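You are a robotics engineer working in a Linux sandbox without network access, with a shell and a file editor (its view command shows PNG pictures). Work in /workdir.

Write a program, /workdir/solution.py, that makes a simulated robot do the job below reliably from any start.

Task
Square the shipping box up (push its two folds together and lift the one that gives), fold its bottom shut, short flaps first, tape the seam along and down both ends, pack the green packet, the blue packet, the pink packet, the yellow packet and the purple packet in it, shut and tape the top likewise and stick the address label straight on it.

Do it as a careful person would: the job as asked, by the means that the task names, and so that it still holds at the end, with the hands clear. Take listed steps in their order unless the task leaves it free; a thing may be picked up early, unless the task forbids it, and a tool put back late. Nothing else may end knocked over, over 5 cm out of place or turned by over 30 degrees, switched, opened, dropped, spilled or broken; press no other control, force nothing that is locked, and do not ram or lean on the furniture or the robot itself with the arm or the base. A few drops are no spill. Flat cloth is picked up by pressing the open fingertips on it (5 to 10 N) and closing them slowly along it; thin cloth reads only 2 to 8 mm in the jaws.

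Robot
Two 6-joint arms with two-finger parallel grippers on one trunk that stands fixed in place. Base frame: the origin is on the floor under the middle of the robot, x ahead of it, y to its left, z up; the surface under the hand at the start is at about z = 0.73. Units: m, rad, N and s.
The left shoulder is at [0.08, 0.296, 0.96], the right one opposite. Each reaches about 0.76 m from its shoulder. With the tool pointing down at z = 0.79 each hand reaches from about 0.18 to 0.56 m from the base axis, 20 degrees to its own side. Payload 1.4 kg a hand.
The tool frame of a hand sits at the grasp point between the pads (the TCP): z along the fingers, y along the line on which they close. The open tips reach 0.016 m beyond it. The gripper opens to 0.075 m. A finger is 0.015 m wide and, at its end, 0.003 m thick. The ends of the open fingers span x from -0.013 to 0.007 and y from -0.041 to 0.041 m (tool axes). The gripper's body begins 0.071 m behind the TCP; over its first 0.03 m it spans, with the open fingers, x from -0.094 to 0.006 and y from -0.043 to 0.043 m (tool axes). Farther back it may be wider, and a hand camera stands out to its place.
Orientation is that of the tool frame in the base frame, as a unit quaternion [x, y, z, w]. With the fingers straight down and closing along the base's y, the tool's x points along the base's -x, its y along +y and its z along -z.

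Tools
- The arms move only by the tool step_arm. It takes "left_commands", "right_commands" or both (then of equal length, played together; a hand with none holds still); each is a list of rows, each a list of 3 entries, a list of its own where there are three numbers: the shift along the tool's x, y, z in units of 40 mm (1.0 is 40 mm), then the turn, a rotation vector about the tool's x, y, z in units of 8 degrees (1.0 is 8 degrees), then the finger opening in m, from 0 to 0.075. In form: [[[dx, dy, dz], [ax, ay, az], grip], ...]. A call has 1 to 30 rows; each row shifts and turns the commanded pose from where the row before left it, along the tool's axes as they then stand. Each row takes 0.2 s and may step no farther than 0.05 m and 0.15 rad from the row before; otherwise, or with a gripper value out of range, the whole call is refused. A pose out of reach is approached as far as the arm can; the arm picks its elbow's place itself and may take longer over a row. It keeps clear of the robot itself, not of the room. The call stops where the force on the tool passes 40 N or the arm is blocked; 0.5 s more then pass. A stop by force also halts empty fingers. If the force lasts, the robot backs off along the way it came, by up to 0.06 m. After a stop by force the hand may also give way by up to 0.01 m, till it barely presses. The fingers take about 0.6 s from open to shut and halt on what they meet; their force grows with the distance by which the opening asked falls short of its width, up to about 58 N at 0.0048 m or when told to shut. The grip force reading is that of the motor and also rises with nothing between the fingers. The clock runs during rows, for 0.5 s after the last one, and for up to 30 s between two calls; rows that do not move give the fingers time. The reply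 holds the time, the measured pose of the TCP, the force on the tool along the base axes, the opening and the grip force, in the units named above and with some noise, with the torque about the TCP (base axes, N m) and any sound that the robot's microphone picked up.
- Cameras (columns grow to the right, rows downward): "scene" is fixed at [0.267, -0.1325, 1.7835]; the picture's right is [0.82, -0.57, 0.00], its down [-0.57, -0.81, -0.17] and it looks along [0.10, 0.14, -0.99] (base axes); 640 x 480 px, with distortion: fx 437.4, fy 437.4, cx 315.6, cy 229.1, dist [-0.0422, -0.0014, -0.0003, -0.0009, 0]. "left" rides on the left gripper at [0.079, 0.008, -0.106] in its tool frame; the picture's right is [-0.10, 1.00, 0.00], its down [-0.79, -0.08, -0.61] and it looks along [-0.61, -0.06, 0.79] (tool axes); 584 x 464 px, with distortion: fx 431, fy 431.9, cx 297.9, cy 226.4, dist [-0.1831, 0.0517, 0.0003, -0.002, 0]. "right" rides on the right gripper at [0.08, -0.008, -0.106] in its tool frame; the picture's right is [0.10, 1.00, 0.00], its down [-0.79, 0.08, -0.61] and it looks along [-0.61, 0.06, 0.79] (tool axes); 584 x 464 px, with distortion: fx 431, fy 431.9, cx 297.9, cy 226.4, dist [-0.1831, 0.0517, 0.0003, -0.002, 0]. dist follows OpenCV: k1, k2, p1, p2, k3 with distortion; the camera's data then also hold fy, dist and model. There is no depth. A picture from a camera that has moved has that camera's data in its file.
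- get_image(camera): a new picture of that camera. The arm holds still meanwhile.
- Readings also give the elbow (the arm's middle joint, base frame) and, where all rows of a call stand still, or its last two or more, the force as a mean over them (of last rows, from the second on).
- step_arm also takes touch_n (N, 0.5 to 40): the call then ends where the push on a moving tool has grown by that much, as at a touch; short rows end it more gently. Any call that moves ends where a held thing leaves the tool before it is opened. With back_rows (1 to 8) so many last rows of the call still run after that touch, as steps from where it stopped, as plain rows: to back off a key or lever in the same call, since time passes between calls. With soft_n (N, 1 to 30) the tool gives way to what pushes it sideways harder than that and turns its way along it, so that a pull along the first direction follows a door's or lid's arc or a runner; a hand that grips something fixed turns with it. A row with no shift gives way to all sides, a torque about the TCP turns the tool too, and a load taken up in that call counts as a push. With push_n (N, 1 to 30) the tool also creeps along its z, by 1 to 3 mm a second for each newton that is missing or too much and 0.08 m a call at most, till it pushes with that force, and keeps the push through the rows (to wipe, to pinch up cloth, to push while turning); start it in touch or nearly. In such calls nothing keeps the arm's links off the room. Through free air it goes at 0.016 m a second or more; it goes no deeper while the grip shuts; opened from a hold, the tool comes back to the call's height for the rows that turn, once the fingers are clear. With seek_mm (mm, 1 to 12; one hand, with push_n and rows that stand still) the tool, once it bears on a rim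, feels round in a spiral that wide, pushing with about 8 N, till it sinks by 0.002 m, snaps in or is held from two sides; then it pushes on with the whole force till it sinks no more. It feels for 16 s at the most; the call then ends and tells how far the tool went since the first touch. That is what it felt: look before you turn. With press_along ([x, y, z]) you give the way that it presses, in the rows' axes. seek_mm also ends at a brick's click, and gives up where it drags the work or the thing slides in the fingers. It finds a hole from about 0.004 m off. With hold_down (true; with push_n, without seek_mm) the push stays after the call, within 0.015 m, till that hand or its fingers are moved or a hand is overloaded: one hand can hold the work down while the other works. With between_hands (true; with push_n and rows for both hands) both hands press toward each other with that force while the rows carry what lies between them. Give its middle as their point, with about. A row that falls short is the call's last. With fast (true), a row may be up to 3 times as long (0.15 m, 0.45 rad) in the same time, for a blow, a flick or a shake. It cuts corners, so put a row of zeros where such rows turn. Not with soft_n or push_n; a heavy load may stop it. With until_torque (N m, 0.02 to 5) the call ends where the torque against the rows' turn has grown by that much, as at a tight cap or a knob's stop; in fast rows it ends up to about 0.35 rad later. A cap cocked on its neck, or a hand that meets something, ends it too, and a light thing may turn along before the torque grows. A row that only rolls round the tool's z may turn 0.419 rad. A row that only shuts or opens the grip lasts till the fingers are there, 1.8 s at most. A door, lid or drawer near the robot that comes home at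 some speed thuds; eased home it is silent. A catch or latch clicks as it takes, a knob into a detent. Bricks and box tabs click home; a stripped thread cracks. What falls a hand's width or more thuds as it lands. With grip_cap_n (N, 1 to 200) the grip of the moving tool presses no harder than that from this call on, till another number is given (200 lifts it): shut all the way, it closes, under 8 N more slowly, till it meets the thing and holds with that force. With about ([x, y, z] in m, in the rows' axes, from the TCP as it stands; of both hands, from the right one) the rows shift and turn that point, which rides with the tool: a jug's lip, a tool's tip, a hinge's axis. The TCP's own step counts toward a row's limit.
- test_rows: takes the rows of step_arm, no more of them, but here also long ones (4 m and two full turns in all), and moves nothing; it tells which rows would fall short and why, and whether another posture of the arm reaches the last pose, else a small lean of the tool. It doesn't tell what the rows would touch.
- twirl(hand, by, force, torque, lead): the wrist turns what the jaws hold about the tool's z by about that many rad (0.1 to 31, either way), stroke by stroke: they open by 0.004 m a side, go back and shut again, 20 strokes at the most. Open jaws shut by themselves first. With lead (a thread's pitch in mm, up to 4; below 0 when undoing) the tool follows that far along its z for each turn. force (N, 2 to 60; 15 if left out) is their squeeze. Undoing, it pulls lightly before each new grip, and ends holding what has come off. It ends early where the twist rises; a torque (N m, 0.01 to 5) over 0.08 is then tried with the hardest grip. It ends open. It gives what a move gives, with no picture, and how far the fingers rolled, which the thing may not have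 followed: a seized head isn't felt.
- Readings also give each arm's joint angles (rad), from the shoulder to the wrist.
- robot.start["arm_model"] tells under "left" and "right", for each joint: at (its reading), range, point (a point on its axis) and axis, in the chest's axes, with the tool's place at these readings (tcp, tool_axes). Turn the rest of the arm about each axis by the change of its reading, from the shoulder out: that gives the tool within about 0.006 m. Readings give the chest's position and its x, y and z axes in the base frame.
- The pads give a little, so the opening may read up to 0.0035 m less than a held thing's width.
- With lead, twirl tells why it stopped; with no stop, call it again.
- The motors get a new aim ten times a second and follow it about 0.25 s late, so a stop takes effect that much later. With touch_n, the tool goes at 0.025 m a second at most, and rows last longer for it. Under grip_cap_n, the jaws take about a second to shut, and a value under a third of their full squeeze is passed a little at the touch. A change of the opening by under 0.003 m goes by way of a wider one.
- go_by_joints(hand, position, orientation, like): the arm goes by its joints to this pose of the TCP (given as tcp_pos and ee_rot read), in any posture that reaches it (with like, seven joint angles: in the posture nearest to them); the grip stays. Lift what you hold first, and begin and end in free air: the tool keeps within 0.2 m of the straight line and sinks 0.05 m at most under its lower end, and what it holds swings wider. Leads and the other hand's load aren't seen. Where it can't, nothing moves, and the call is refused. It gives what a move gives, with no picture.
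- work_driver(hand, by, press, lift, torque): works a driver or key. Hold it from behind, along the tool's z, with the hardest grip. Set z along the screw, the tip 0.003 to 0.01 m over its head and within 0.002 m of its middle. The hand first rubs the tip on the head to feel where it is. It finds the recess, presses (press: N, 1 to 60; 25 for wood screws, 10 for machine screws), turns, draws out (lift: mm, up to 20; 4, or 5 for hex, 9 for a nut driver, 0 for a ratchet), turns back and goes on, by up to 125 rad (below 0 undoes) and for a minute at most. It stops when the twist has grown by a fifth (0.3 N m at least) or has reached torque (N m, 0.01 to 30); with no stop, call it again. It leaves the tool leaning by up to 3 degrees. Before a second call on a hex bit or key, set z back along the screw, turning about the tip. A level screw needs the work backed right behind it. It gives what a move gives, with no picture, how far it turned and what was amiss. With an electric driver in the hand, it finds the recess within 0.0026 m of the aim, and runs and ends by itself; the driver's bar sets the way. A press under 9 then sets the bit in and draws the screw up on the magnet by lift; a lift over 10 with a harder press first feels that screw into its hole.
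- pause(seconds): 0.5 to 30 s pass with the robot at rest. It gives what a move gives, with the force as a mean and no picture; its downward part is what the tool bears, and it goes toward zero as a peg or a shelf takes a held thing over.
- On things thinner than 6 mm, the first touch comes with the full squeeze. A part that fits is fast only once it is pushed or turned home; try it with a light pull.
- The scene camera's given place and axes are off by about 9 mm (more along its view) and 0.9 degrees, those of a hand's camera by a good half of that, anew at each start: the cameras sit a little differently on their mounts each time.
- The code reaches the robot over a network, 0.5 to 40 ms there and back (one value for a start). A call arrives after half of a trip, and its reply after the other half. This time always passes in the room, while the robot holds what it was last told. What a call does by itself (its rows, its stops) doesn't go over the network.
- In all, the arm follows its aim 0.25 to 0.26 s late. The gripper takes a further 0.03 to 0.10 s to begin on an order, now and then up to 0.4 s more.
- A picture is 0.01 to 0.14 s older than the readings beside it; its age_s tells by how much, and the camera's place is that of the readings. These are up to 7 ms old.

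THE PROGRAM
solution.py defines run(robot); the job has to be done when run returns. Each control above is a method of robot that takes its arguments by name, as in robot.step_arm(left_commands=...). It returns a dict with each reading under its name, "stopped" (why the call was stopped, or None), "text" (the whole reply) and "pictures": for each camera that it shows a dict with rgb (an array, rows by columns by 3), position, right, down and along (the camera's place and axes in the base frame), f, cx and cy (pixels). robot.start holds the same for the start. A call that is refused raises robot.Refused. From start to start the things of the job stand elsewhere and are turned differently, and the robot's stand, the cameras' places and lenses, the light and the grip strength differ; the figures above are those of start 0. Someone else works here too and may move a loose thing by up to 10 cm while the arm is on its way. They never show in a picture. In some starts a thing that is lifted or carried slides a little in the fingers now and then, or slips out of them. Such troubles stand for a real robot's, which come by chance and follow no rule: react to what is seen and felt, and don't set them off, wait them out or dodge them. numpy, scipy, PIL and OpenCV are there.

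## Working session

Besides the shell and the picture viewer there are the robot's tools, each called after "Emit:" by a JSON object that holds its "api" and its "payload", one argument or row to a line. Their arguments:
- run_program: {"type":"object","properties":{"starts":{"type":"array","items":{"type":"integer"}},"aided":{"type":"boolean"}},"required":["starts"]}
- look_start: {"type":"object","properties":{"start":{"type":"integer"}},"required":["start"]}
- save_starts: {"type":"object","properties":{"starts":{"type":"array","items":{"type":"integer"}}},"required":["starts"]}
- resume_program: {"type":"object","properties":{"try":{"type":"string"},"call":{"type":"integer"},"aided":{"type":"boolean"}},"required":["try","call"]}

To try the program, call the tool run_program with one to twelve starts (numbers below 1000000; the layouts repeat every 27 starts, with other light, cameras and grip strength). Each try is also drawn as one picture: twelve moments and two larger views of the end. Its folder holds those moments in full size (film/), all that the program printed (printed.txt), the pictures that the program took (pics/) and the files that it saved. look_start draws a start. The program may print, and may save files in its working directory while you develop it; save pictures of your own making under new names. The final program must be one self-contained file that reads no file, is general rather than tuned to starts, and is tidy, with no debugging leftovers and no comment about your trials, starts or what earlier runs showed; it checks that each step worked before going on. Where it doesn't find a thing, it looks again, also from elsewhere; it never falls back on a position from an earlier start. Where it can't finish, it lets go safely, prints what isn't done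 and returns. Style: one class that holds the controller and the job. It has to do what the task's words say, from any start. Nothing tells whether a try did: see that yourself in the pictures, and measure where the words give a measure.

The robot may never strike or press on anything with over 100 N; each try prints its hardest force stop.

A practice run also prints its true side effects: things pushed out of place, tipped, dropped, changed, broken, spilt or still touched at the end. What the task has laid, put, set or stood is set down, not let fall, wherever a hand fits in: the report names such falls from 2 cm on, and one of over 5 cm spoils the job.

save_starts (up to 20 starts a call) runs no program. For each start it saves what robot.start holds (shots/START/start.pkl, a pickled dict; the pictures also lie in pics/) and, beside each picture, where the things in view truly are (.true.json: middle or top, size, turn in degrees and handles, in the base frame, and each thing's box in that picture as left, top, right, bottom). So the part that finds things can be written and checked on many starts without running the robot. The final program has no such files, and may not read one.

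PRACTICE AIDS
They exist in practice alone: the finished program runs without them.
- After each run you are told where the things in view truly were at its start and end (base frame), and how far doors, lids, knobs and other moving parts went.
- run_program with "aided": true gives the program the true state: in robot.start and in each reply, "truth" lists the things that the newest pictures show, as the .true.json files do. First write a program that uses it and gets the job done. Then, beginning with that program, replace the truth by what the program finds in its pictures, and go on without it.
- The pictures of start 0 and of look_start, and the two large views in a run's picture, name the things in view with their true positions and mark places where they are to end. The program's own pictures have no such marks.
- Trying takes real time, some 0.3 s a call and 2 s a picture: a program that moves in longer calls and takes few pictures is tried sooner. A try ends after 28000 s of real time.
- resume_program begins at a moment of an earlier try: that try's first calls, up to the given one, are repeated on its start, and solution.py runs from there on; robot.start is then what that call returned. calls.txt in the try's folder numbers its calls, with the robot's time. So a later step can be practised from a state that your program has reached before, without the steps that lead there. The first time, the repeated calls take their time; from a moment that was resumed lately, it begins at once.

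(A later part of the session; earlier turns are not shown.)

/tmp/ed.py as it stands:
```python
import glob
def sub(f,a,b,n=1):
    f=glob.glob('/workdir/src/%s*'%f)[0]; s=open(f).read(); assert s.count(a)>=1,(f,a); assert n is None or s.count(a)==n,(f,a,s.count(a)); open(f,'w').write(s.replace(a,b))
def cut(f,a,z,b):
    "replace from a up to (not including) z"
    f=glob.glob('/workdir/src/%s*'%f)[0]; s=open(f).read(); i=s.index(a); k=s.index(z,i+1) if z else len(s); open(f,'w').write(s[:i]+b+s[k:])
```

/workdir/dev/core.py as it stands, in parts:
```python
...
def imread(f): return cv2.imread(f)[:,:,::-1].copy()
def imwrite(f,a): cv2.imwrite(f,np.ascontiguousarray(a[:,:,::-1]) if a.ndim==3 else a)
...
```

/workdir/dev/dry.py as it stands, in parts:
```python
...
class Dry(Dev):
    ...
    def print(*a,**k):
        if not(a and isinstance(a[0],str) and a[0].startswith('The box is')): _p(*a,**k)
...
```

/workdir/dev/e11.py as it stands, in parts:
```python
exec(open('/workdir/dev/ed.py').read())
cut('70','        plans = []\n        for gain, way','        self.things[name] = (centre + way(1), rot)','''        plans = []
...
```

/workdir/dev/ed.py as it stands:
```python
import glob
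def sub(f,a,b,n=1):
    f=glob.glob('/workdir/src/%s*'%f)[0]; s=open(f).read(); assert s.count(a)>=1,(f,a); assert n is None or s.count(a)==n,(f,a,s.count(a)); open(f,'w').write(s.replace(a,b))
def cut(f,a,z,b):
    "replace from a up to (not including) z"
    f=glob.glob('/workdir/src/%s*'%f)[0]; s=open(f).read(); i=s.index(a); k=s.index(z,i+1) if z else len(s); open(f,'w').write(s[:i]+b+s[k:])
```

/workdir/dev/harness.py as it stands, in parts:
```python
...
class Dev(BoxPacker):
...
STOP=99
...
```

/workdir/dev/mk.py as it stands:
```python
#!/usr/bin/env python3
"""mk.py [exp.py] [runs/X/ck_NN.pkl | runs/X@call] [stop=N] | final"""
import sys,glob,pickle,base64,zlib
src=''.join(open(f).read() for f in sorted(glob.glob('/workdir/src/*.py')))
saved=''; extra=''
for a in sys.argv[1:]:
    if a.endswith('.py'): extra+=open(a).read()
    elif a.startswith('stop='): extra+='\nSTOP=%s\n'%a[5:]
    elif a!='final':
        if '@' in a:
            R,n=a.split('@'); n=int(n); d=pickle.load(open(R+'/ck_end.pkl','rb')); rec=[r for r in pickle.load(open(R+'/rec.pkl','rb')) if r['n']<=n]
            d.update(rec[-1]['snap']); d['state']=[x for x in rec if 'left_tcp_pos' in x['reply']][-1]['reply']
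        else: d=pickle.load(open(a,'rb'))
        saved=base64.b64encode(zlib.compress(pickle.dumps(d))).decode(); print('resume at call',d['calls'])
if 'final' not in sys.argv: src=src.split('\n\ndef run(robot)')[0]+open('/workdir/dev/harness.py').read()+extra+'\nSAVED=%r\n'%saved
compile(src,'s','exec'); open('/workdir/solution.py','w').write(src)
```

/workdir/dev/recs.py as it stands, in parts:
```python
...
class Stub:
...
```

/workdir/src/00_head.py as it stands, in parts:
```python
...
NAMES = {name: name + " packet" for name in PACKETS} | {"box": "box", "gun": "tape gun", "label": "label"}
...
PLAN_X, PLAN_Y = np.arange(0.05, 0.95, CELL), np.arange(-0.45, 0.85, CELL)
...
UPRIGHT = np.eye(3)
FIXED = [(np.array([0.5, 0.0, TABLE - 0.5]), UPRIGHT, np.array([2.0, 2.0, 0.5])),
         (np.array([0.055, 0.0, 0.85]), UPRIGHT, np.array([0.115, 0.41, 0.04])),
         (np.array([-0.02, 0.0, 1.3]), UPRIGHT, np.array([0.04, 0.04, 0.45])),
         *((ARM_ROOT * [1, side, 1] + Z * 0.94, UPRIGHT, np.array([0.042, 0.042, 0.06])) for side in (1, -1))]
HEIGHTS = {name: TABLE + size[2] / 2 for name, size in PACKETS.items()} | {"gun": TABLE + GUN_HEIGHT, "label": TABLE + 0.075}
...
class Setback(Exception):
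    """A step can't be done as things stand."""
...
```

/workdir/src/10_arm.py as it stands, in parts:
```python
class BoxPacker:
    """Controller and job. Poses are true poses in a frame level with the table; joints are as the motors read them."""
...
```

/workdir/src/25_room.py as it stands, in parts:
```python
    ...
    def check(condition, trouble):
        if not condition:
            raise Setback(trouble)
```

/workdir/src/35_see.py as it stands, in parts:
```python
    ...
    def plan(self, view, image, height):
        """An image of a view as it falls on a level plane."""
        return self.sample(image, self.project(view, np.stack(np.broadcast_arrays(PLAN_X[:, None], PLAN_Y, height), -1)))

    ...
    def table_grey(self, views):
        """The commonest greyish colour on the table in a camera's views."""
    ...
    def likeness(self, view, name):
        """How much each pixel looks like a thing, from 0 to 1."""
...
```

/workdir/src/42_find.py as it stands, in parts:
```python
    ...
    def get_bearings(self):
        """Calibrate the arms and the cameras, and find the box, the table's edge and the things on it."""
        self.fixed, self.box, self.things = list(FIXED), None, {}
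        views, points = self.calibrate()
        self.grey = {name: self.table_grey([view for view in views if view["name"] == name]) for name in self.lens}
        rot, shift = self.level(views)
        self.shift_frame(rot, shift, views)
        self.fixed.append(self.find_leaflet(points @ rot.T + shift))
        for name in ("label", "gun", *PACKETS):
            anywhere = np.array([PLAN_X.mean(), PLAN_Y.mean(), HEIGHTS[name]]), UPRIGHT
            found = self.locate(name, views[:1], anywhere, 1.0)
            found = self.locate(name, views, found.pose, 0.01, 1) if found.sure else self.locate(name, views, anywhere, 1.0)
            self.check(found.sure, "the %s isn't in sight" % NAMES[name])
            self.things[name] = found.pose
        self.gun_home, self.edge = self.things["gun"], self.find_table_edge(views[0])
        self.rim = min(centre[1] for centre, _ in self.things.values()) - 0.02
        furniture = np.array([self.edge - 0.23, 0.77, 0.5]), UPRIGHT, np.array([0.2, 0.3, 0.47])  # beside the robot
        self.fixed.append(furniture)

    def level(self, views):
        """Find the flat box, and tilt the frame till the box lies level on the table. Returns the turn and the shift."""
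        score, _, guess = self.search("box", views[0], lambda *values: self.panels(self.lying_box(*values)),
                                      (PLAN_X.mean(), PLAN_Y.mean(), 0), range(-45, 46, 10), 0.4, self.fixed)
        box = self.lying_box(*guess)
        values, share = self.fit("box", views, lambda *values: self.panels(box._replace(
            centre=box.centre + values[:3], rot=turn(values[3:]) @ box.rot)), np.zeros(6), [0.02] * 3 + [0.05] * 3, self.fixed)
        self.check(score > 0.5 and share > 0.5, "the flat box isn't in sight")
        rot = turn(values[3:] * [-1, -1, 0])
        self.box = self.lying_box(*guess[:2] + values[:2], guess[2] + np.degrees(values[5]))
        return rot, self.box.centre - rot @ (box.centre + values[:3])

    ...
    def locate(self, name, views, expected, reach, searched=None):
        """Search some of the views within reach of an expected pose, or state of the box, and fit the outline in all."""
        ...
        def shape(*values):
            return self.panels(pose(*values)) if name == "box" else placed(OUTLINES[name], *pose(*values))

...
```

```bash
cd /workdir && sed -n '255,341p' runs/065_start209/calls.txt | awk '{printf "%s | ", $0} END{print ""}'; ls runs/065_start209/pics | grep png | tail -32 | tr '\n' ' '; cat src/25_room.py
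```

```text
255 648.9 s step_arm | 256 650.2 s step_arm | 257 651.0 s step_arm | 258 653.6 s step_arm | 259 654.3 s step_arm | 260 655.0 s step_arm | 261 656.5 s step_arm | 262 657.8 s step_arm | 263 658.5 s step_arm | 264 659.3 s step_arm | 265 660.1 s step_arm | 266 661.8 s step_arm | 267 663.1 s step_arm | 268 664.4 s step_arm | 269 669.4 s step_arm | 270 669.4 s get_image | 271 688.1 s step_arm | 272 688.1 s get_image | 273 689.1 s pause | 274 689.1 s get_image | 275 691.9 s step_arm | 276 694.2 s step_arm | 277 695.3 s step_arm | 278 697.5 s step_arm | 279 698.2 s step_arm | 280 698.9 s step_arm | 281 700.5 s step_arm | 282 701.8 s step_arm | 283 702.6 s step_arm | 284 705.2 s step_arm | 285 705.9 s step_arm | 286 706.6 s step_arm | 287 708.1 s step_arm | 288 709.4 s step_arm | 289 710.2 s step_arm | 290 710.9 s step_arm | 291 711.6 s step_arm | 292 713.3 s step_arm | 293 714.6 s step_arm | 294 716.0 s step_arm | 295 721.4 s step_arm | 296 721.4 s get_image | 297 736.4 s step_arm | 298 736.4 s get_image | 299 737.4 s pause | 300 737.4 s get_image | 301 740.2 s step_arm | 302 742.5 s step_arm | 303 743.7 s step_arm | 304 746.4 s step_arm | 305 747.1 s step_arm | 306 747.8 s step_arm | 307 749.3 s step_arm | 308 750.6 s step_arm | 309 751.4 s step_arm | 310 755.3 s step_arm | 311 756.0 s step_arm | 312 756.7 s step_arm | 313 758.2 s step_arm | 314 759.6 s step_arm | 315 760.4 s step_arm | 316 761.2 s step_arm | 317 761.9 s step_arm | 318 762.6 s step_arm | 319 762.6 s get_image | 320 767.2 s step_arm | 321 767.2 s get_image | 322 768.1 s get_image | 323 772.3 s step_arm | 324 773.3 s pause | 325 773.3 s get_image | 326 779.9 s step_arm | 327 779.9 s get_image | 328 780.9 s pause | 329 780.9 s get_image | 330 783.5 s step_arm | 331 785.2 s step_arm | 332 786.9 s step_arm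 | 333 789.0 s step_arm | 334 790.6 s step_arm | 335 792.1 s step_arm | 336 793.0 s step_arm | 337 794.5 s step_arm | 338 796.0 s step_arm | 339 796.0 s get_image | 340 800.4 s step_arm | 341 800.4 s get_image | 
207_left.png 217_scene.png 220_scene.png 224_scene.png 228_scene.png 232_scene.png 233_scene.png 235_scene.png 241_scene.png 244_scene.png 246_scene.png 252_scene.png 254_scene.png 256_scene.png 258_left.png 274_scene.png 276_scene.png 278_left.png 300_scene.png 302_scene.png 304_left.png 326_scene.png 328_scene.png 330_left.png 349_scene.png 351_scene.png 352_scene.png 355_left.png 357_scene.png 359_left.png 369_scene.png 371_scene.png 
    # ---------------------------------------------------------------- clearance

    @staticmethod
    @lru_cache(maxsize=None)
    def hand_shape(opening):
        """Balls on a gripper and its camera, in the tool frame: x, y, z, radius and the room that each wants at work."""
        points = []
        for z in (0.015, 0.005, -0.005, -0.02, -0.04, -0.055):
            back = np.interp(-z, [-0.015, 0, 0.02, 0.04, 0.055], [0.006, 0.019, 0.038, 0.06, 0.092])
            thick = np.interp(-z, [-0.015, 0, 0.02, 0.04, 0.055], [0.002, 0.005, 0.012, 0.022, 0.028])
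            points += [(x, s * (opening / 2 + y), z) for x in np.linspace(0.005, -back, 2 + int(back / 0.025))
                       for s in (1, -1) for y in (0, thick)]
        wide = max(0.047, opening / 2 + 0.028)
        points += [(x, y, z) for x in np.linspace(0.006, -0.094, 5) for y in np.linspace(-wide, wide, 5) for z in (-0.064, -0.09)]
        points += [(-0.095, y, -0.048) for y in np.linspace(-wide, wide, 5)]
        points += [(x, y, z) for x in (0.06, 0.08, 0.1) for y in (-0.025, 0, 0.025) for z in (-0.1, -0.122, -0.145)]
        balls = [(*point, 0.0) for point in points] + [(x, 0, -0.125, 0.01) for x in (0.0, 0.02, 0.04)]
        balls = np.array(balls + [(-0.045, 0, z, 0.032) for z in (-0.11, -0.13, -0.15, -0.17, -0.2)])
        return np.c_[balls, np.minimum(BERTH, 0.17 * (0.008 - balls[:, 2]))]

    def body(self, hand, q, opening=None, laden=True):
        """The balls of an arm, its gripper and its cargo in the base frame."""
        tcp, rot, points, spins = self.forward(hand, q + self.offset[hand])
        shape = self.hand_shape(round(self.grip[hand] if opening is None else opening, 3))
        balls = np.vstack([shape] + [self.cargo[hand]] * laden)
        balls[:, :3] = tcp + balls[:, :3] @ rot.T
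        shares, fore = np.linspace(0, 1, 7)[:, None], points[3] - points[2]
        knee = points[2] + 0.057 * fore - 0.231 * cross(spins[2], fore)
        links = np.vstack([points[1] + (points[2] - points[1]) * shares[3:], knee + (points[3] - knee) * shares, points[4],
                           (3 * points[2] - knee) / 2, (points[2] + knee) / 2 + spins[2] * [[0.025], [-0.025]],
                           (points[2] + 2 * knee + points[3]) / 4 + spins[2] * [[0.028], [-0.028]]])
        motor = points[[4, 4, 3]] + SIDE[hand] * spins[4] * [[0.035], [0.07], [0.045]]
        return np.vstack([balls, np.c_[links, np.full((len(links), 2), [0.04, BERTH])],
                          np.c_[motor, np.full((3, 2), [0.033, BERTH])]])

    def as_aimed(self, hand, way, opening):
        """The balls of an arm at a waypoint as the robot reckons them: by the aims of its motors."""
        q = self.inverse(hand, *way[:2])
        jac, load = self.wrench_map(hand, q)
        return self.body(hand, q + jac @ (way.push + load) / STIFFNESS - self.offset[hand], opening, False)

    def solids(self, box=None, but=()):
        """Everything solid; the box may be given in another state."""
        box, but = box or self.box, [*but, *self.holding.values()]
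        found = self.fixed + [block for name, pose in self.things.items() if name not in but
                              for block in placed(SOLIDS[name], *pose)]
        if "box" not in but and box:
            found += self.panels(box) + [block for name, (centre, rot) in self.packed.items() if name not in but
                                         for block in placed(SOLIDS[name], box.centre + box.rot @ centre, box.rot @ rot)]
        return found

    def blocks(self, box=None, but=()):
        return stack(self.solids(box, but))

    @staticmethod
    def gaps(points, blocks):
        """Signed distance of each point from the nearest block."""
        centres, rots, halves = blocks
        normals = rots.transpose(2, 0, 1)
        beyond = np.abs(normals @ points.T - (normals * centres).sum(2, keepdims=True)) - halves.T[..., None]
        return (np.sqrt((np.maximum(beyond, 0) ** 2).sum(0)) + np.minimum(beyond.max(0), 0)).min(0)

    def room(self, balls, blocks, other=None, at_work=True):
        """The least share of its wanted room that any ball has from blocks, and from the other arm's balls."""
        want = balls[:, 4] if at_work else np.full(len(balls), BERTH)
        share = ((self.gaps(balls[:, :3], blocks) - balls[:, 3])[want > 0] / want[want > 0]).min()
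        apart = np.inf if other is None else ((cdist(balls[:, :3], other[:, :3]) - other[:, 3]).min(1) - balls[:, 3]).min()
        return np.array([share, apart / (2 * BERTH)])

    def rate(self, hand, route, scenes, others=None, floor=-np.inf):
        """How much room a route leaves, to things and to the joints' ends; the route and its joint readings."""
        path = self.inverse(hand, np.array([way.place for way in route]), np.array([way.rot for way in route]))
        score = min(1.5, self.slack(hand, path) / 0.12)
        for k in np.argsort(self.roominess[:len(route)]):
            if score <= floor:
                break
            self.roominess[k] = self.room(self.body(hand, path[k], route[k].opening), scenes[k], others and others[k]).min()
            score = min(score, self.roominess[k])
        return score, route, path

    def clearance(self, blocks, but):
        """The share of their wanted room that blocks on the table have from the things around them."""
        return self.gaps(self.edge_points(blocks, 0.025)[0], stack(self.solids(but=but)[1:])).min() / BERTH

    def box_room(self, states, but=()):
        """The share of its wanted room that the box has in the last of some states; on the way it may keep the room it has."""
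        shares = [min(self.clearance(self.panels(box), ["box", *but]), (box.centre[0] - self.edge - 0.05) / BERTH)
                  for box in states]
        return min(shares[-1], min(shares) + max(0.5, 1.1 - shares[0]))

    def best_of(self, judge, low, high, first=None, tries=300, enough=1.0, cost=0.0):
        """Search between low and high for the values that a judge rates highest. It may give up on values below a floor.

        Each value may have a cost per unit by which it differs from the first guess.
        """
        low, high = np.array(low, float), np.array(high, float)
        first = (low + high) / 2 if first is None else np.clip(first, low, high)
        best = []
        for i in range(tries):
            if i == 0:
                guess = first
            elif i < tries / 4:
                guess = self.random.uniform(low, high)
            else:
                parent = best[self.random.integers(len(best) if i < 0.75 * tries else 1)].values
                guess = np.clip(parent + (high - low) * self.random.normal(0, 0.15 - 0.13 * i / tries, len(low)), low, high)
            price = np.sum(cost * np.abs(guess - first))
            floor = best[4].score + price if i > 4 else -np.inf
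            if floor < enough:
                score, route, path = judge(floor, *guess)
                best = sorted(best + [Choice(min(score, enough) - price, route, path, guess)],
                              key=lambda choice: -choice.score)[:5]
            if best[0].score >= enough:
                break
        return best[0]

    def choose(self, hand, make, low, high, scenes=None, others=None, **search):
        """The roomiest route that make() builds from values between low and high."""
        scenes = scenes or [self.blocks()] * 20
        return self.best_of(lambda floor, *values: self.rate(hand, make(*values), scenes, others, floor), low, high, **search)

    def find_spot(self, room, plan, low, high, first):
        """A place for the box that has room and suits the arms: its score, its values and the routes that plan() finds."""
        best, cost = (-np.inf, None, None), 0.5 / np.subtract(high, low)
        for count in range(10):
            wish = first + (self.random.uniform(low, high) - first) * min(1.0, count / 4)
            values = self.best_of(lambda floor, *values: (room(*values), None, None), low, high, wish, 80, cost=cost).values
            if room(*values) > best[0]:
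                choices = plan(*values)
                score = min(room(*values), *(choice.score for choice in choices.values()))
                best = max(best, (score, values, choices), key=lambda found: found[0])
            if best[0] > 0.82 - 0.035 * count:
                break
        return best

    @contextmanager
    def supposing(self, box, with_gun=False):
        """For planning: take the box to be in some state, and the gun to be in the left hand."""
        kept = self.box, self.gun_hold, dict(self.holding), dict(self.load), dict(self.cargo)
        self.box = box
        if with_gun and not self.holding["left"]:
            self.hold_gun(*self.gun_grasp(BACKWARD_LEAN, True))
        try:
            yield
        finally:
            self.box, self.gun_hold, self.holding, self.load, self.cargo = kept

    def find_way(self, hand, goal, openings, apart):
        """Joint readings that lead to a goal round whatever is in the way, keeping so much room from the other arm."""
        scene, other = self.blocks(), self.body(OTHER[hand], self.goal[OTHER[hand]])
        reach = np.array([1.0, 1.0, 0.9, 0.6, 0.5, 0.3])

        def room(q):
            return np.min([self.room(self.body(hand, q, gap), scene, other, False) for gap in openings], 0) / [2.0, apart]

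        def nearby(q, spread):
            return np.clip(q + self.random.normal(0, spread, 6) / reach, self.low + 0.1, self.high - 0.1)

        def back_out(q):
            """Steps out of a tight place: toward more room, and then straight up, if that leads into the open."""
            branch, least = [q], room(q).min() - 0.05
            while room(branch[-1]).min() < 1 and len(branch) < 12:
                steps = [branch[-1]] + [nearby(branch[-1], 0.012) for _ in range(25)]
                branch.append(max(steps, key=lambda q: np.minimum(room(q), 1.1).sum()))
            (place, rot), rise = self.pose_at(hand, branch[-1]), branch[-1:]
            while least < room(rise[-1]).min() < 1 and len(rise) < 12:
                rise.append(self.inverse(hand, place + Z * 0.015 * len(rise), rot))
            smooth = self.slack(hand, np.array(rise)) > 0.05 and np.abs(np.diff(rise, axis=0)).max(initial=0) < 0.3
            return branch + rise[1:] * bool(smooth and room(rise[-1]).min() >= 1)

        trees = [[back_out(q)] for q in (self.goal[hand], goal)]
        marks = np.array(trees[0][0] + trees[1][0])
        tight, wanted = np.array([room(q) for q in marks]) - 0.1, 1.0

        def free(a, b):
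            count = int(np.linalg.norm((b - a) * reach) / 0.03) + 1
            for share in self.random.permutation(count) + 1:
                q = a + (b - a) * share / count
                enough = (tight + 3.3 * np.linalg.norm((marks - q) * reach, axis=1)[:, None]).min(0)
                if (room(q) < np.minimum(wanted, enough)).any():
                    return False
            return True

        def length(path):
            return np.linalg.norm(np.diff(path, axis=0) * reach, axis=1).sum()

        path = trees[0][0] + trees[1][0][::-1] if free(trees[0][0][-1], trees[1][0][-1]) else None
        for i in range(5000):
            if path:
                break
            grown, far = trees[i % 2], trees[1 - i % 2]
            wanted = np.array([np.interp(i, [200, 1800, 4000], [1.0, 0.5, least]) for least in np.clip(tight.min(0), 0.25, 0.5)])
            centre = grown[self.random.integers(len(grown))][-1] if i % 3 else (grown[0][-1] + far[0][-1]) / 2
            q = nearby(centre, 0.4 * 0.04 ** self.random.uniform())
            branch = min(grown, key=lambda branch: length([branch[-1], q]))
            if free(branch[-1], q):
                grown.append(branch + [q])
                meet = min(far, key=lambda branch: length([branch[-1], q]))
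                if free(q, meet[-1]):
                    path = (grown[-1] + meet[::-1])[::1 if i % 2 == 0 else -1]
        if not path:
            raise Setback("no free way for the %s arm" % hand)
        for i in range(30 + 5 * len(path)):
            if len(path) == 2:
                break
            k = self.random.integers(1, len(path) - 1)
            between = path[k - 1] + (path[k + 1] - path[k - 1]) * self.random.uniform()
            moved = path[k] + (between - path[k]) * self.random.uniform(0.1, 0.7) * (self.random.uniform(size=6) < 0.6)
            if free(path[k - 1], path[k + 1]):
                del path[k]
            elif length([path[k - 1], moved, path[k + 1]]) < length(path[k - 1:k + 2]) and free(path[k - 1], moved) \
                    and free(moved, path[k + 1]):
                path[k] = moved
        return path[1:]

    def travel(self, hand, goal, opening=None, speed=0.2):
        """Go to joint readings through free air. If the robot finds the way too near its other arm, take a wider one."""
        opening = self.grip[hand] if opening is None else opening
        if np.abs(goal - self.goal[hand]).max() < 1e-3 and opening == self.grip[hand]:
            return
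        for apart in (1.8, 2.2, 2.8, 3.4):
            self.resync()
            path = self.find_way(hand, goal, {self.grip[hand], opening}, apart)
            self.grip[hand] = opening
            with suppress(Halted):
                return self.swing(speed, **{hand: path})
        raise Setback("the %s arm can't get there" % hand)

    def approach(self, name, **choices):
        """Bring one hand or both to the starts of their routes to a thing."""
        self.check(min(choice.score for choice in choices.values()) > self.least_room,
                   "there is no room to get at the " + NAMES[name])
        hand, choice = next(iter(choices.items()))
        other, path = self.body(OTHER[hand], self.goal[OTHER[hand]]), choice.path[:1 if len(choices) > 1 else None]
        if min(self.room(self.body(hand, q), stack(FIXED), other)[1] for q in path) < 2.5:
            self.park(OTHER[hand])
        for hand, choice in choices.items():
            self.travel(hand, choice.path[0], choice.route[0].opening)
        self.aim_anew(name, hand, choices.values())

    def aim_anew(self, name, hand, choices):
        """See that a thing is still about where it was, and shift routes along with it."""
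        before = self.pose_of(name)
        self.confirm(name, hand)
        for choice in choices:
            choice.route[:] = self.carried(choice.route, before, self.pose_of(name))

    @staticmethod
    def carried(route, before, after):
        """A route that has moved along with a thing from one pose to another."""
        change = after[1] @ before[1].T
        return [way._replace(place=after[0] + change @ (way.place - before[0]), rot=change @ way.rot) for way in route]

    @staticmethod
    def check(condition, trouble):
        if not condition:
            raise Setback(trouble)
```

```bash
cd /workdir && cat src/00_head.py && sed -n 1,200p src/30_calib.py && cat runs/065_start208/pics/002_scene.json
```

```text
"""Square up, tape, pack, close and label a shipping box with two soft six-joint arms."""
import re
from collections import Counter, namedtuple
from contextlib import contextmanager, suppress
from functools import lru_cache, partial
from itertools import product

import cv2
import numpy as np
from scipy.spatial.distance import cdist
from scipy.spatial.transform import Rotation

HANDS = ("left", "right")
SIDE = {"left": 1.0, "right": -1.0}
OTHER = {"left": "right", "right": "left"}
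JOINTS = [0, 1, 3, 4, 5, 6]
X, Y, Z = np.eye(3)
CORNERS = np.array([(u, v, w) for u in (-1, 1) for v in (-1, 1) for w in (-1, 1)], float)
OPEN = 0.075
TABLE = 0.73
ARM_ROOT, SHOULDER = np.array([0.06, 0.3, 0.0]), 0.02  # the left arm's upright axis from the chest; the shoulder from it
LINKS = np.array([[0.0, 0.0, 0.264], [-0.06, 0.0, 0.245], [0.0, 0.0, 0.074]])  # of an arm that points straight up
WRIST_TO_TCP = np.array([0.044, 0.0, 0.1662])
FINGER = np.array([(0.012, -0.0045, 0.02), (0.012, 0.0105, 0.02), (-0.02, -0.0045, 0.02), (0.012, 0.0245, -0.06),
                   (-0.07, -0.0045, -0.07), (0.012, -0.0045, -0.07), (-0.07, 0.0525, -0.07)])  # a hull round a shut finger
STIFFNESS = np.array([80.0, 80.0, 80.0, 10.0, 10.0, 10.0])  # N m per rad
MOST_STRAIN = 0.465  # rad by which the aim may be turned beyond the hand
MOST_LAG = (0.05, 0.004)  # how far the aim may stay beyond the hand before the arm counts as blocked, and how much more per N
FRICTION = np.array([0.005, 0.012, 0.0125, 0.009, 0.008, 0.007])  # rad by which a joint trails its aim

# Postures (joint readings, the same for both arms): out of the way, and a tour that shows every joint's offset.
PARK = np.array([-0.45, -0.5, 1.9, 1.1, 1.57, 0.0])
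TOUR = np.array([[0.0, -0.5, 1.9, 1.2, 1.5, -1.7], [0.7, -0.1, 2.4, 0.1, 2.2, -1.7], [0.9, 0.7, 1.2, 1.1, 2.3, -1.8],
                 [0.7, 0.7, 1.1, 0.9, 1.4, -1.3], [-0.1, 0.7, 1.4, 1.2, 0.8, -0.1], [0.4, 0.0, 2.3, 0.0, 0.8, 1.8],
                 [-0.1, 0.5, 1.4, 1.4, 0.8, 1.8], [0.9, 0.5, 1.1, 1.3, 1.8, 1.6], [0.3, 0.0, 1.7, 1.3, 1.5, 0.3]])

# A waypoint: the TCP, the tool's axes, the opening (None keeps it) and the force (and torque) to push with.
Way = namedtuple("Way", "place rot opening push", defaults=(None, (0.0, 0.0, 0.0)))

# The outcome of a search: how roomy the best route is, the route, its joint readings and its parameters.
Choice = namedtuple("Choice", "score route path values")

# The outcome of a look: whether the thing was recognised, how well, what share of it is in sight, and its pose.
Sighting = namedtuple("Sighting", "sure merit seen pose")

# The box. Its axes run along the seam, from the front wall to the back wall, and from the bottom to the top.
# Walls are in the order left, right, front, back; flaps[0] are the bottom's angles (0 open, 90 shut), flaps[1] the top's.
Box = namedtuple("Box", "centre rot skew flaps")
LENGTH, WIDTH, CARD, FLAP = 0.24, 0.17, 0.0035, 0.086
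END = LENGTH / 2 + CARD
SHORT, LONG = (0, 1), (2, 3)
HALF_HEIGHT = np.array([0.047, 0.047, 0.0505, 0.0505])
REACH = (0.066, 0.066, 0.07, 0.07)  # how far from its crease a flap is pushed
SPRUNG = 50  # the angle to which long flaps spring back
OVERFOLD = 146  # the angle at which the short flaps are held, so that they spring back to shut
SPREAD = 0.055  # the opening with which one hand holds both long flaps
CREASE = ([0, 16, 60, 100, 150], [0, 1.9, 2.1, 1.7, 1.1])  # a flap's angle, and its moment in N m per m of crease
SQUEEZE = 7.0  # with which both hands hold the box to roll it
ROLLING, LIFTS = np.r_[0, 0, np.linspace(0, 1, 7), 1, 1], np.r_[0, 0, [0.03] * 7, 0, 0]  # the stages of a roll
FLOOR = TABLE + 2 * CARD

PACKETS = {"green": (0.08, 0.05, 0.032), "blue": (0.082, 0.052, 0.03), "pink": (0.068, 0.044, 0.024),
           "yellow": (0.075, 0.046, 0.028), "purple": (0.074, 0.05, 0.024)}
# The short flaps stay shut only if they are bent far down inside, so the packets lie in two layers across the box's middle.
# A slot is a place along the seam, across it and above the floor, and a turn from the seam.
SLOTS = {"green": (0.0, 0.008, 0.0, 0), "blue": (0.0, -0.055, 0.0, 0), "pink": (0.0, 0.002, 0.0, 0),
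         "yellow": (0.0, 0.041, 0.032, 90), "purple": (0.0, -0.041, 0.03, 90)}
# The hand can't set packets down at the long walls, so it pushes them there by opening its fingers beside them.
# The fingertips' steps are given as a place across the seam, a height and an opening.
SHOVES = {"green": ((-0.03, 0.05, 0.0), (-0.03, 0.017, 0.0), (-0.015, 0.017, 0.03), (-0.008, 0.017, OPEN), (-0.008, 0.05, 0.06)),
          "blue": ((0.004, 0.05, 0.0), (0.004, 0.017, 0.0), (0.002, 0.017, 0.03), (0.0, 0.017, 0.06), (0.0, 0.05, 0.05))}
NAMES = {name: name + " packet" for name in PACKETS} | {"box": "box", "gun": "tape gun", "label": "label"}
PACKING = (0.355, 0.09, 74)  # the box's place and the heading of its seam with which both hands best reach into it
ENTRY = (0, 0.14, 0.27, 0.39, 0.5, 0.64, 0.78, 0.89, 1)  # the stages of the way down into the box
BITE = 0.014  # how far below a packet's top the fingertips go

LABEL = np.array([0.114, 0.076])
PINCH = 0.015  # how much of the label's end the fingers take

# The tape gun lying on its side: x to its nose, z up, from the middle of its outline.
ROLLER, ROLLER_RADIUS = np.array([0.139, -0.051, 0.0]), 0.012
ROLL, ROLL_RADIUS = np.array([0.035, 0.008, 0.0]), 0.054
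HANDLE = np.array([-0.055, -0.0175, -0.019])  # where the fingertips go
RIM, RIM_RADIUS = np.array([0.0345, 0.01, 0.024]), 0.056  # the upper edge of the roll
FOOT = np.linspace([-0.0265, -0.027, -0.024], [-0.0265, -0.019, -0.024], 5)  # the front edge of the handle's foot
LEANS = {False: (15, 45), True: (-15, 30)}  # with which the hand clears the roll, in a forward grasp and a backward one
BACKWARD_LEAN = 8.0
TAILS = (0.055, 0.047)  # how far the bottom's tape and the top's go down the end walls
WALL_PRESS, TOP_PRESS = 4.7, 6.0  # enough to stick the tape, too little to twist the gun in the jaws
HOLD_PRESS = 13.5  # with which the right hand holds the box meanwhile
LAST_TILT, CUT_TILT = -52.0, -28.0  # on the far wall the blade stands clear at the first and bites at the second
GUN_MASS, GUN_BALANCE, GUN_HEIGHT = 0.47, np.array([-0.01, -0.005, 0.0]), 0.029

# The palest colours that count fully, as the logarithms of red and of blue over green, against the table's grey.
HUES = {"green": (-0.24, -0.19), "blue": (-0.15, 0.13), "pink": (0.16, 0.057), "yellow": (0.05, -0.36), "purple": (0.06, 0.11),
        "box": (0.11, -0.19), "gun": (0.5, -0.075)}
CELL = 0.003  # of a plan: a picture as it falls on a level plane, rows along x and columns along y
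PLAN_X, PLAN_Y = np.arange(0.05, 0.95, CELL), np.arange(-0.45, 0.85, CELL)

# Solid things are blocks: a centre, axes and half sizes. A loose thing has them in its own frame, whose origin
# is so high, and is known by the outline of its coloured parts.
UPRIGHT = np.eye(3)
FIXED = [(np.array([0.5, 0.0, TABLE - 0.5]), UPRIGHT, np.array([2.0, 2.0, 0.5])),
         (np.array([0.055, 0.0, 0.85]), UPRIGHT, np.array([0.115, 0.41, 0.04])),
         (np.array([-0.02, 0.0, 1.3]), UPRIGHT, np.array([0.04, 0.04, 0.45])),
         *((ARM_ROOT * [1, side, 1] + Z * 0.94, UPRIGHT, np.array([0.042, 0.042, 0.06])) for side in (1, -1))]
HEIGHTS = {name: TABLE + size[2] / 2 for name, size in PACKETS.items()} | {"gun": TABLE + GUN_HEIGHT, "label": TABLE + 0.075}
SOLIDS = {name: [(np.zeros(3), UPRIGHT, np.array(size) / 2)] for name, size in PACKETS.items()} | {
    "label": [((0.026, 0.0, -0.0375), UPRIGHT, (0.059, 0.06, 0.0375)), ((-0.028, 0.0, -0.013), UPRIGHT, (0.029, 0.038, 0.015))],
    "gun": [((-0.093, -0.017, 0.0), UPRIGHT, (0.062, 0.012, 0.016)), (ROLL, UPRIGHT, (ROLL_RADIUS, ROLL_RADIUS, GUN_HEIGHT)),
            ((0.115, -0.03, 0.0), UPRIGHT, (0.038, 0.033, GUN_HEIGHT))]}
OUTLINES = SOLIDS | {
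    "label": [(np.zeros(3), UPRIGHT, (*LABEL / 2, 0.0003))],
    "gun": [((-0.09, -0.0175, 0.0), UPRIGHT, (0.063, 0.009, 0.015))] + [
        (ROLL + Z * (GUN_HEIGHT - 0.002), Rotation.from_euler("z", yaw, degrees=True).as_matrix(), (0.0365, 0.0065, 0.001))
        for yaw in range(0, 180, 20)]}
BERTH = 0.016  # the room that moving parts want around them
TRIES = 7  # of each step of the job


class Setback(Exception):
    """A step can't be done as things stand."""


class Halted(Setback):
    """The robot has ended a move early without touching anything."""


class Slipped(Setback):
    """What a hand held has left its fingers."""


def unit(v):
    v = np.asarray(v, float)
    return v / np.sqrt(v @ v)


def turn(vector):
    """Rotation matrix of a rotation vector."""
    return cv2.Rodrigues(np.asarray(vector, float))[0]


def spun(axis, angles):
    """Rotation matrices about the x, y or z axis (0, 1, 2)."""
    out, i, k = np.zeros(np.shape(angles) + (3, 3)), (axis + 1) % 3, (axis + 2) % 3
    cos, sin = np.cos(angles), np.sin(angles)
    out[..., axis, axis], out[..., i, i], out[..., k, k], out[..., k, i], out[..., i, k] = 1, cos, cos, sin, -sin
    return out


def about(axis, degrees):
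    return turn(unit(axis) * np.radians(degrees))


def turn_of(matrix):
    """Rotation vector of a rotation matrix."""
    return Rotation.from_matrix(matrix).as_rotvec()


def axes(z, y):
    """Tool axes with the fingers along z, closing as nearly as possible along y."""
    z = unit(z)
    y = unit(y - z * np.dot(y, z))
    return np.array([cross(y, z), y, z]).T


def leaning(forward, leftward, spin=0.0):
    """Tool axes with the fingers down, leaning toward +x and +y and spun about the vertical by so many degrees."""
    return axes([np.tan(np.radians(forward)), np.tan(np.radians(leftward)), -1], about(Z, spin) @ Y)


def heading(v):
    return np.degrees(np.arctan2(v[1], v[0]))


def touch(point, rot, opening=None, push=(0.0, 0.0, 0.0)):
    """The waypoint that brings the fingertips to a point."""
    return Way(point - rot[:, 2] * 0.015, rot, opening, np.array(push, float))


def skew(v):
    out = np.zeros(v.shape[:-1] + (3, 3))
    out[..., 2, 1], out[..., 0, 2], out[..., 1, 0] = v[..., 0], v[..., 1], v[..., 2]
    return out - np.swapaxes(out, -1, -2)


def cross(a, b):
    return a[..., [1, 2, 0]] * b[..., [2, 0, 1]] - a[..., [2, 0, 1]] * b[..., [1, 2, 0]]


def stack(blocks):
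    return tuple(np.array(part) for part in zip(*blocks))


def placed(blocks, centre, rot):
    """Blocks that are given in a thing's own frame, in the base frame."""
    return [(centre + rot @ middle, rot @ own, np.array(half)) for middle, own, half in blocks]


    # ---------------------------------------------------------------- cameras

    def camera_pose(self, name, q=None):
        place, rot = self.mount[name]
        if name == "scene":
            return place, rot
        tcp, tool = self.pose_at(name, self.joints(name) if q is None else q)
        return tcp + tool @ place, tool @ rot

    def look(self, name):
        """A new picture, with the calibrated place of its camera. A hand first comes to rest."""
        if name in HANDS:
            self.state = self.robot.pause(seconds=0.5)
        place, rot = self.camera_pose(name)
        view = dict(name=name, rgb=np.ascontiguousarray(self.robot.get_image(camera=name)["pictures"][name]["rgb"]),
                    place=place, rot=rot, q=None if name == "scene" else self.joints(name))
        return dict(view, clear=self.clear_of_robot(view))

    def project(self, view, points):
        """Pixels of points; those behind the camera or far outside its lens come out negative."""
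        matrix, (k1, k2, p1, p2, _) = self.lens[view["name"]]
        local = (points - view["place"]) @ view["rot"]
        depth = np.maximum(local[..., 2], 1e-3)
        x, y = local[..., 0] / depth, local[..., 1] / depth
        r2 = x * x + y * y
        gain = 1 + k1 * r2 + k2 * r2 * r2
        u = (x * gain + 2 * p1 * x * y + p2 * (r2 + 2 * x * x)) * matrix[0, 0] + matrix[0, 2]
        v = (y * gain + 2 * p2 * x * y + p1 * (r2 + 2 * y * y)) * matrix[1, 1] + matrix[1, 2]
        return np.where((r2 < 1.5)[..., None], np.stack([u, v], -1), -99.0)

    def undistort(self, view, pixels):
        matrix, dist = self.lens[view["name"]]
        pixels = np.asarray(pixels, float).reshape(-1, 1, 2)
        return cv2.undistortPointsIter(pixels, matrix, dist, None, None, (3, 30, 1e-6))[:, 0]

    def clear_of_robot(self, view):
        """Mask of the pixels that the arms do not cover."""
        mask, focal = np.full(view["rgb"].shape[:2], 255, np.uint8), self.lens[view["name"]][0][0, 0]
        for hand in HANDS:
            if hand == view["name"]:
                own = dict(zip(("place", "rot"), self.mount[hand]), name=hand)
                for side in (1, -1):
                    pixels = self.project(own, (FINGER + Y * self.state[hand + "_finger_gap"] / 2) * [1, side, 1])
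                    cv2.fillConvexPoly(mask, cv2.convexHull(pixels[pixels[:, 1] > 0].astype(np.int32)), 0)
                mask[int(0.77 * len(mask)):] = 0
                continue
            balls = self.body(hand, self.joints(hand))
            sizes = focal * (1.3 * balls[:, 3] + 0.016) / np.maximum((balls[:, :3] - view["place"]) @ view["rot"][:, 2], 0.05)
            for (u, v), size in zip(self.project(view, balls[:, :3]), sizes):
                if u != -99:
                    cv2.circle(mask, (int(u), int(v)), int(size), 0, -1)
        return mask

    # ---------------------------------------------------------------- calibration

    def find_tracks(self, views):
        """Features seen in three or more views: rows of (view, point, x, y) and a first guess of the points."""
        sift, matcher = cv2.SIFT_create(1500, contrastThreshold=0.012, enable_precise_upscale=True), cv2.BFMatcher()
        found = []
        for view in views:
            grey = cv2.cvtColor(view["rgb"], cv2.COLOR_RGB2GRAY)
            keys, codes = sift.detectAndCompute(grey, view["clear"])
            found.append((self.undistort(view, [key.pt for key in keys]), np.sqrt(codes / codes.sum(1)[:, None])))
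        parent = {}

        def root(node):
            while parent.setdefault(node, node) != node:
                node = parent[node]
            return node

        for i, (flat_i, codes_i) in enumerate(found):
            for k, (flat_k, codes_k) in enumerate(found[:i]):
                pairs = np.array([(a.queryIdx, a.trainIdx) for a, b in matcher.knnMatch(codes_i, codes_k, k=2)
                                  if a.distance < 0.75 * b.distance])
                if len(pairs) < 10:
                    continue
                good = cv2.findEssentialMat(flat_i[pairs[:, 0]], flat_k[pairs[:, 1]], np.eye(3), cv2.RANSAC, 0.999, 0.0025)[1]
                if good is not None and good.sum() >= 10:
                    for a, b in pairs[good[:, 0] > 0]:
                        parent[root((i, a))] = root((k, b))
        groups = {}
        for node in list(parent):
            groups.setdefault(root(node), []).append(node)
        rows, points = [], []
        for group in groups.values():
            if len(group) < 3 or len({i for i, _ in group}) < len(group):
                continue
            rays = np.array([unit(views[i]["rot"] @ np.r_[found[i][0][a], 1]) for i, a in group])
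            eyes = np.array([views[i]["place"] for i, _ in group])
            across = np.eye(3) - rays[:, :, None] * rays[:, None]
            if np.linalg.eigvalsh(across.sum(0))[0] < 0.03:
                continue
            point = np.linalg.solve(across.sum(0), np.einsum("nij,nj->i", across, eyes))
            agree = np.sum((point - eyes) * rays, 1) / np.linalg.norm(point - eyes, axis=1)
            if 0.65 < point[2] < 1.15 and agree.min() > np.cos(0.14):
                rows += [(i, len(points), *found[i][0][a]) for i, a in group]
                points.append(point)
        return np.array(rows), np.array(points)

    def adjust(self, views, rows, points):
        """Bundle adjustment for the joints' offsets and the cameras' mounts. Returns the points that fit well."""
        count = len(views)
        cam, pt, seen = rows[:, 0].astype(int), rows[:, 1].astype(int), rows[:, 2:]
        places, rots = np.array([v["place"] for v in views]), np.array([v["rot"] for v in views])
        given = dict(self.mount)
        slot = {"left": 6 * count, "right": 6 * count + 12, "scene": 6 * count + 24}
        arm_spread = np.r_[np.radians([1.5, 0.7, 0.7, 2.5, 2.5, 3.0]), 0.004, 0.004, 0.007, np.radians([0.35] * 3)]
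        spread = np.r_[arm_spread, arm_spread, [0.01] * 3, np.radians([0.8] * 3)]
        unknown = np.zeros(30)
        for i in range(30):
            arm = points[pt] - places[cam]
            local = np.einsum("nji,nj->ni", rots[cam], arm)
            error = (local[:, :2] / local[:, 2:] - seen) * 430
            lens = np.zeros((len(local), 2, 3))
            lens[:, 0, 0] = lens[:, 1, 1] = 430 / local[:, 2]
            lens[:, :, 2] = -430 * local[:, :2] / local[:, 2:] ** 2
            by_point = lens @ rots[cam].transpose(0, 2, 1)
            by_cam = np.concatenate([-by_point, by_point @ skew(arm)], 2)
            size = np.linalg.norm(error, axis=1)
            scale = max(0.5, 20 * 0.78 ** i)
            weight = (1 / (1 + (size / scale) ** 2) / scale ** 2)[:, None, None]
            normal, slope = np.zeros((6 * count + 30, 6 * count + 30)), np.zeros(6 * count + 30)
            point_normal, point_slope = np.tile(np.eye(3) * 100, (len(points), 1, 1)), np.zeros((len(points), 3))
            np.add.at(point_normal, pt, weight * by_point.transpose(0, 2, 1) @ by_point)
            np.add.at(point_slope, pt, np.einsum("nij,ni->nj", by_point * weight, error))
            link = np.zeros((count + 5, len(points), 6, 3))
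            link[cam, pt] = weight * by_cam.transpose(0, 2, 1) @ by_point
            for k, view in enumerate(views):
                name, own = view["name"], slice(6 * k, 6 * k + 6)
                jac = (by_cam * np.sqrt(weight))[cam == k].reshape(-1, 6)
                normal[own, own] += jac.T @ jac
                slope[own] += jac.T @ (error * np.sqrt(weight[:, 0]))[cam == k].ravel()
                place, rot = self.camera_pose(name, view["q"])
                jac = np.zeros((6, len(slope)))
                jac[:, own] = np.eye(6)
                if name == "scene":
                    jac[:, slot[name]:] = -np.eye(6)
                    trust = np.full(6, 1e4)
                else:
                    _, tool, pivots, spins = self.forward(name, self.true_joints(name, view["q"]))
                    jac[:, slot[name]:slot[name] + 6] = -np.vstack([cross(spins, place - pivots).T, spins.T])
                    jac[:, slot[name] + 6:slot[name] + 12] = -np.kron(np.eye(2), tool)
                    trust = 1 / np.r_[[0.0007] * 3, np.radians([0.12] * 3)]
                jac *= trust[:, None]
                normal += jac.T @ jac
                slope += jac.T @ (np.r_[places[k] - place, turn_of(rots[k] @ rot.T)] * trust)
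            normal[-30:, -30:] += np.diag(spread ** -2.0)
            slope[-30:] += unknown / spread ** 2
            inverse = np.linalg.inv(point_normal)
            reduced = (link @ inverse).transpose(0, 2, 1, 3).reshape(len(slope), -1)
            link = link.transpose(0, 2, 1, 3).reshape(len(slope), -1)
            step = -np.linalg.solve(normal - reduced @ link.T, slope - reduced @ point_slope.ravel())
            points = points - np.einsum("nij,nj->ni", inverse, point_slope + (link.T @ step).reshape(-1, 3))
            moves = step[:-30].reshape(-1, 6)
            places, rots = places + moves[:, :3], Rotation.from_rotvec(moves[:, 3:]).as_matrix() @ rots
            unknown += step[-30:]
            self.offset = {"left": unknown[:6].copy(), "right": unknown[12:18].copy()}
            for name, change in (("left", unknown[6:12]), ("right", unknown[18:24]), ("scene", unknown[24:])):
                self.mount[name] = (given[name][0] + change[:3], turn(change[3:]) @ given[name][1])
        for view, place, rot in zip(views, places, rots):
            view["place"], view["rot"] = place, rot
        self.check(np.median(np.bincount(cam[size < 1.5], minlength=count)) > 15, "the pictures don't fit together")
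        return points[np.bincount(pt[size < 1.5], minlength=len(points)) > 2]

    def calibrate(self):
        """Look at the table from many postures and work out where the hands and the cameras truly are."""
        self.offset = {hand: np.zeros(6) for hand in HANDS}
        self.swing(left=PARK, right=PARK)
        views = [self.look("scene")]
        for hand in HANDS:
            for q in TOUR - np.eye(6)[0] * (0.3 if hand == "left" else 0.0):
                self.swing(**{hand: q})
                views.append(self.look(hand))
            self.swing(**{hand: PARK})
        return views, self.adjust(views, *self.find_tracks(views))

    def shift_frame(self, rot, shift, views):
        """Restate the arms, the scene camera and the views in a frame moved by rot and shift."""
        self.base = (rot @ self.base[0], rot @ self.base[1] + shift)
        self.mount["scene"] = (rot @ self.mount["scene"][0] + shift, rot @ self.mount["scene"][1])
        for view in views:
            view["place"], view["rot"] = rot @ view["place"] + shift, rot @ view["rot"]

{"position": [0.3422, 0.7704, 1.5427], "right": [-0.977, -0.2132, 0.0], "down": [-0.155, 0.7102, -0.6867], "along": [0.1464, -0.671, -0.7269], "f": 599.3, "cx": 315.6, "cy": 229.1, "fy": 599.3, "dist": [-0.0422, -0.0014, -0.0003, -0.0009, 0], "model": "radial", "age_s": 0.068}
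```

```bash
cd /workdir && cat > /tmp/t1.py <<'E'
exec(open('/workdir/dev/recs.py').read())
import json
R='/workdir/runs/065_start208/pics/'
def load(n):
    j=json.load(open(R+n+'.json')); rgb=np.ascontiguousarray(cv2.imread(R+n+'.png')[:,:,::-1])
    name=n.split('_')[1]
    return j,dict(name=name,rgb=rgb,place=np.array(j['position']),rot=np.array([j['right'],j['down'],j['along']]).T,q=None,clear=np.full(rgb.shape[:2],255,'u1'))
os.chdir('/tmp'); d=Dev(Stub()); d.out=sys.stdout
j,v=load('002_scene')
d.lens['scene']=(np.array([[j['f'],0,j['cx']],[0,j['fy'],j['cy']],[0,0,1]]),np.array(j['dist']))
d.grey={'scene':d.table_grey([v])}; print(d.grey)
d.fixed=list(FIXED)+[(np.array([0.8,0.2,0.9]),UPRIGHT,np.array([0.05,0.33,0.17]))]; d.box=None; d.things={}
f=BoxPacker.locate(d,'label',[v],(np.array([PLAN_X.mean(),PLAN_Y.mean(),HEIGHTS['label']]),UPRIGHT),1.0); print(f)
f=BoxPacker.locate(d,'label',[v],(np.array([0.52,-0.1,HEIGHTS['label']]),UPRIGHT),0.1); print(f)
im=d.plan(v,d.likeness(v,'label'),HEIGHTS['label']); cv2.imwrite('/workdir/v/m.png',cv2.resize((im*255).astype('u1')[::-1,::-1],None,fx=2,fy=2))
E
python3 /tmp/t1.py; grep -n "Spy\|lens\b" src/10_arm.py | head
```

```text
{'scene': array([ 0.054, -0.033,  4.705], dtype=float32)}
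Sighting(sure=np.True_, merit=np.float64(2.669834513182318), seen=np.float64(1.0), pose=(array([ 0.515, -0.097,  0.805]), array([[ 0.999, -0.051,  0.   ],
       [ 0.051,  0.999,  0.   ],
       [ 0.   ,  0.   ,  1.   ]])))
Sighting(sure=np.True_, merit=np.float64(2.666163751842469), seen=np.float64(1.0), pose=(array([ 0.515, -0.097,  0.805]), array([[ 0.999, -0.051,  0.   ],
       [ 0.051,  0.999,  0.   ],
       [ 0.   ,  0.   ,  1.   ]])))
37:        self.mount, self.lens, self.grey = {}, {}, {}
45:            self.lens[name] = (np.array([[picture["f"], 0, picture["cx"]], [0, picture["fy"], picture["cy"]], [0, 0, 1]]),
```

View /workdir/v/m.png

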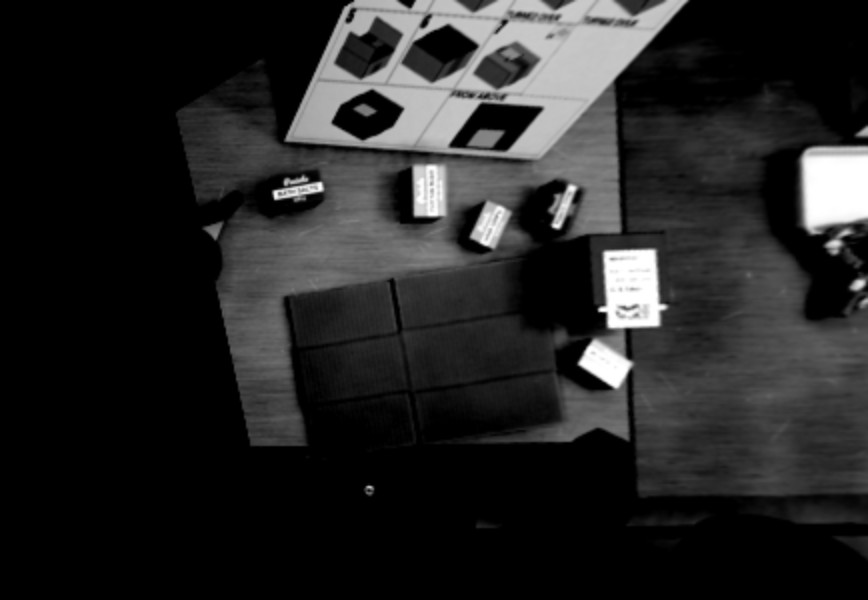

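```bash
cd /workdir && cat > /tmp/p1.py <<'E'
exec(open('/workdir/dev/ed.py').read())
sub('42','''            anywhere = np.array([PLAN_X.mean(), PLAN_Y.mean(), HEIGHTS[name]]), UPRIGHT
            found = self.locate(name, views[:1], anywhere, 1.0)
            found = self.locate(name, views, found.pose, 0.01, 1) if found.sure else self.locate(name, views, anywhere, 1.0)
            self.check(found.sure, "the %s isn't in sight" % NAMES[name])
            self.things[name] = found.pose
''','''            self.things[name] = self.discover(name, views)
''')
sub('42','''    def level(self, views):''','''    def discover(self, name, views):
        """Find a thing that may be anywhere. Something else may look more like it, so the table is also searched by parts."""
        whole, parts = [(0.5, 0.2, 0.58)], list(product((0.35, 0.6), (-0.2, 0.05, 0.3, 0.55), [0.18]))
        for areas, searched in product((whole, parts), (views[:1], views)):
            found = max((self.locate(name, searched, (np.array([x, y, HEIGHTS[name]]), UPRIGHT), reach) for x, y, reach in areas),
                        key=lambda found: found[:2])
            if found.sure and len(searched) == 1:
                found = self.locate(name, views, found.pose, 0.01, 1)
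            if found.sure:
                return found.pose
        raise Setback("the %s isn't in sight" % NAMES[name])

    def level(self, views):''')
E
python3 /tmp/p1.py; cat > dev/e43.py <<'E'

_heard=Dev.heard
def heard(s,name,kw,r):
    _heard(s,name,kw,r)
    if r.get('clock',0)>1300 and not DRY: raise KeyboardInterrupt
Dev.heard=heard
_recover=Dev.recover
def recover(s,keep_hold=False):
    s.nrec=getattr(s,'nrec',{}); s.nrec[s.done]=s.nrec.get(s.done,0)+1
    if s.nrec[s.done]>(2 if s.done>4 else 6 if s.done else 0): raise KeyboardInterrupt
    _recover(s,keep_hold)
Dev.recover=recover
_gb=Dev.get_bearings
def gb(s):
    global STOP
    _gb(s)
    if abs(s.robot.start['pictures']['scene']['position'][1]-0.7704)<1e-3: STOP=1
Dev.get_bearings=gb
E
python3 dev/mk.py dev/e43.py stop=10
```

```text
(no output)
```

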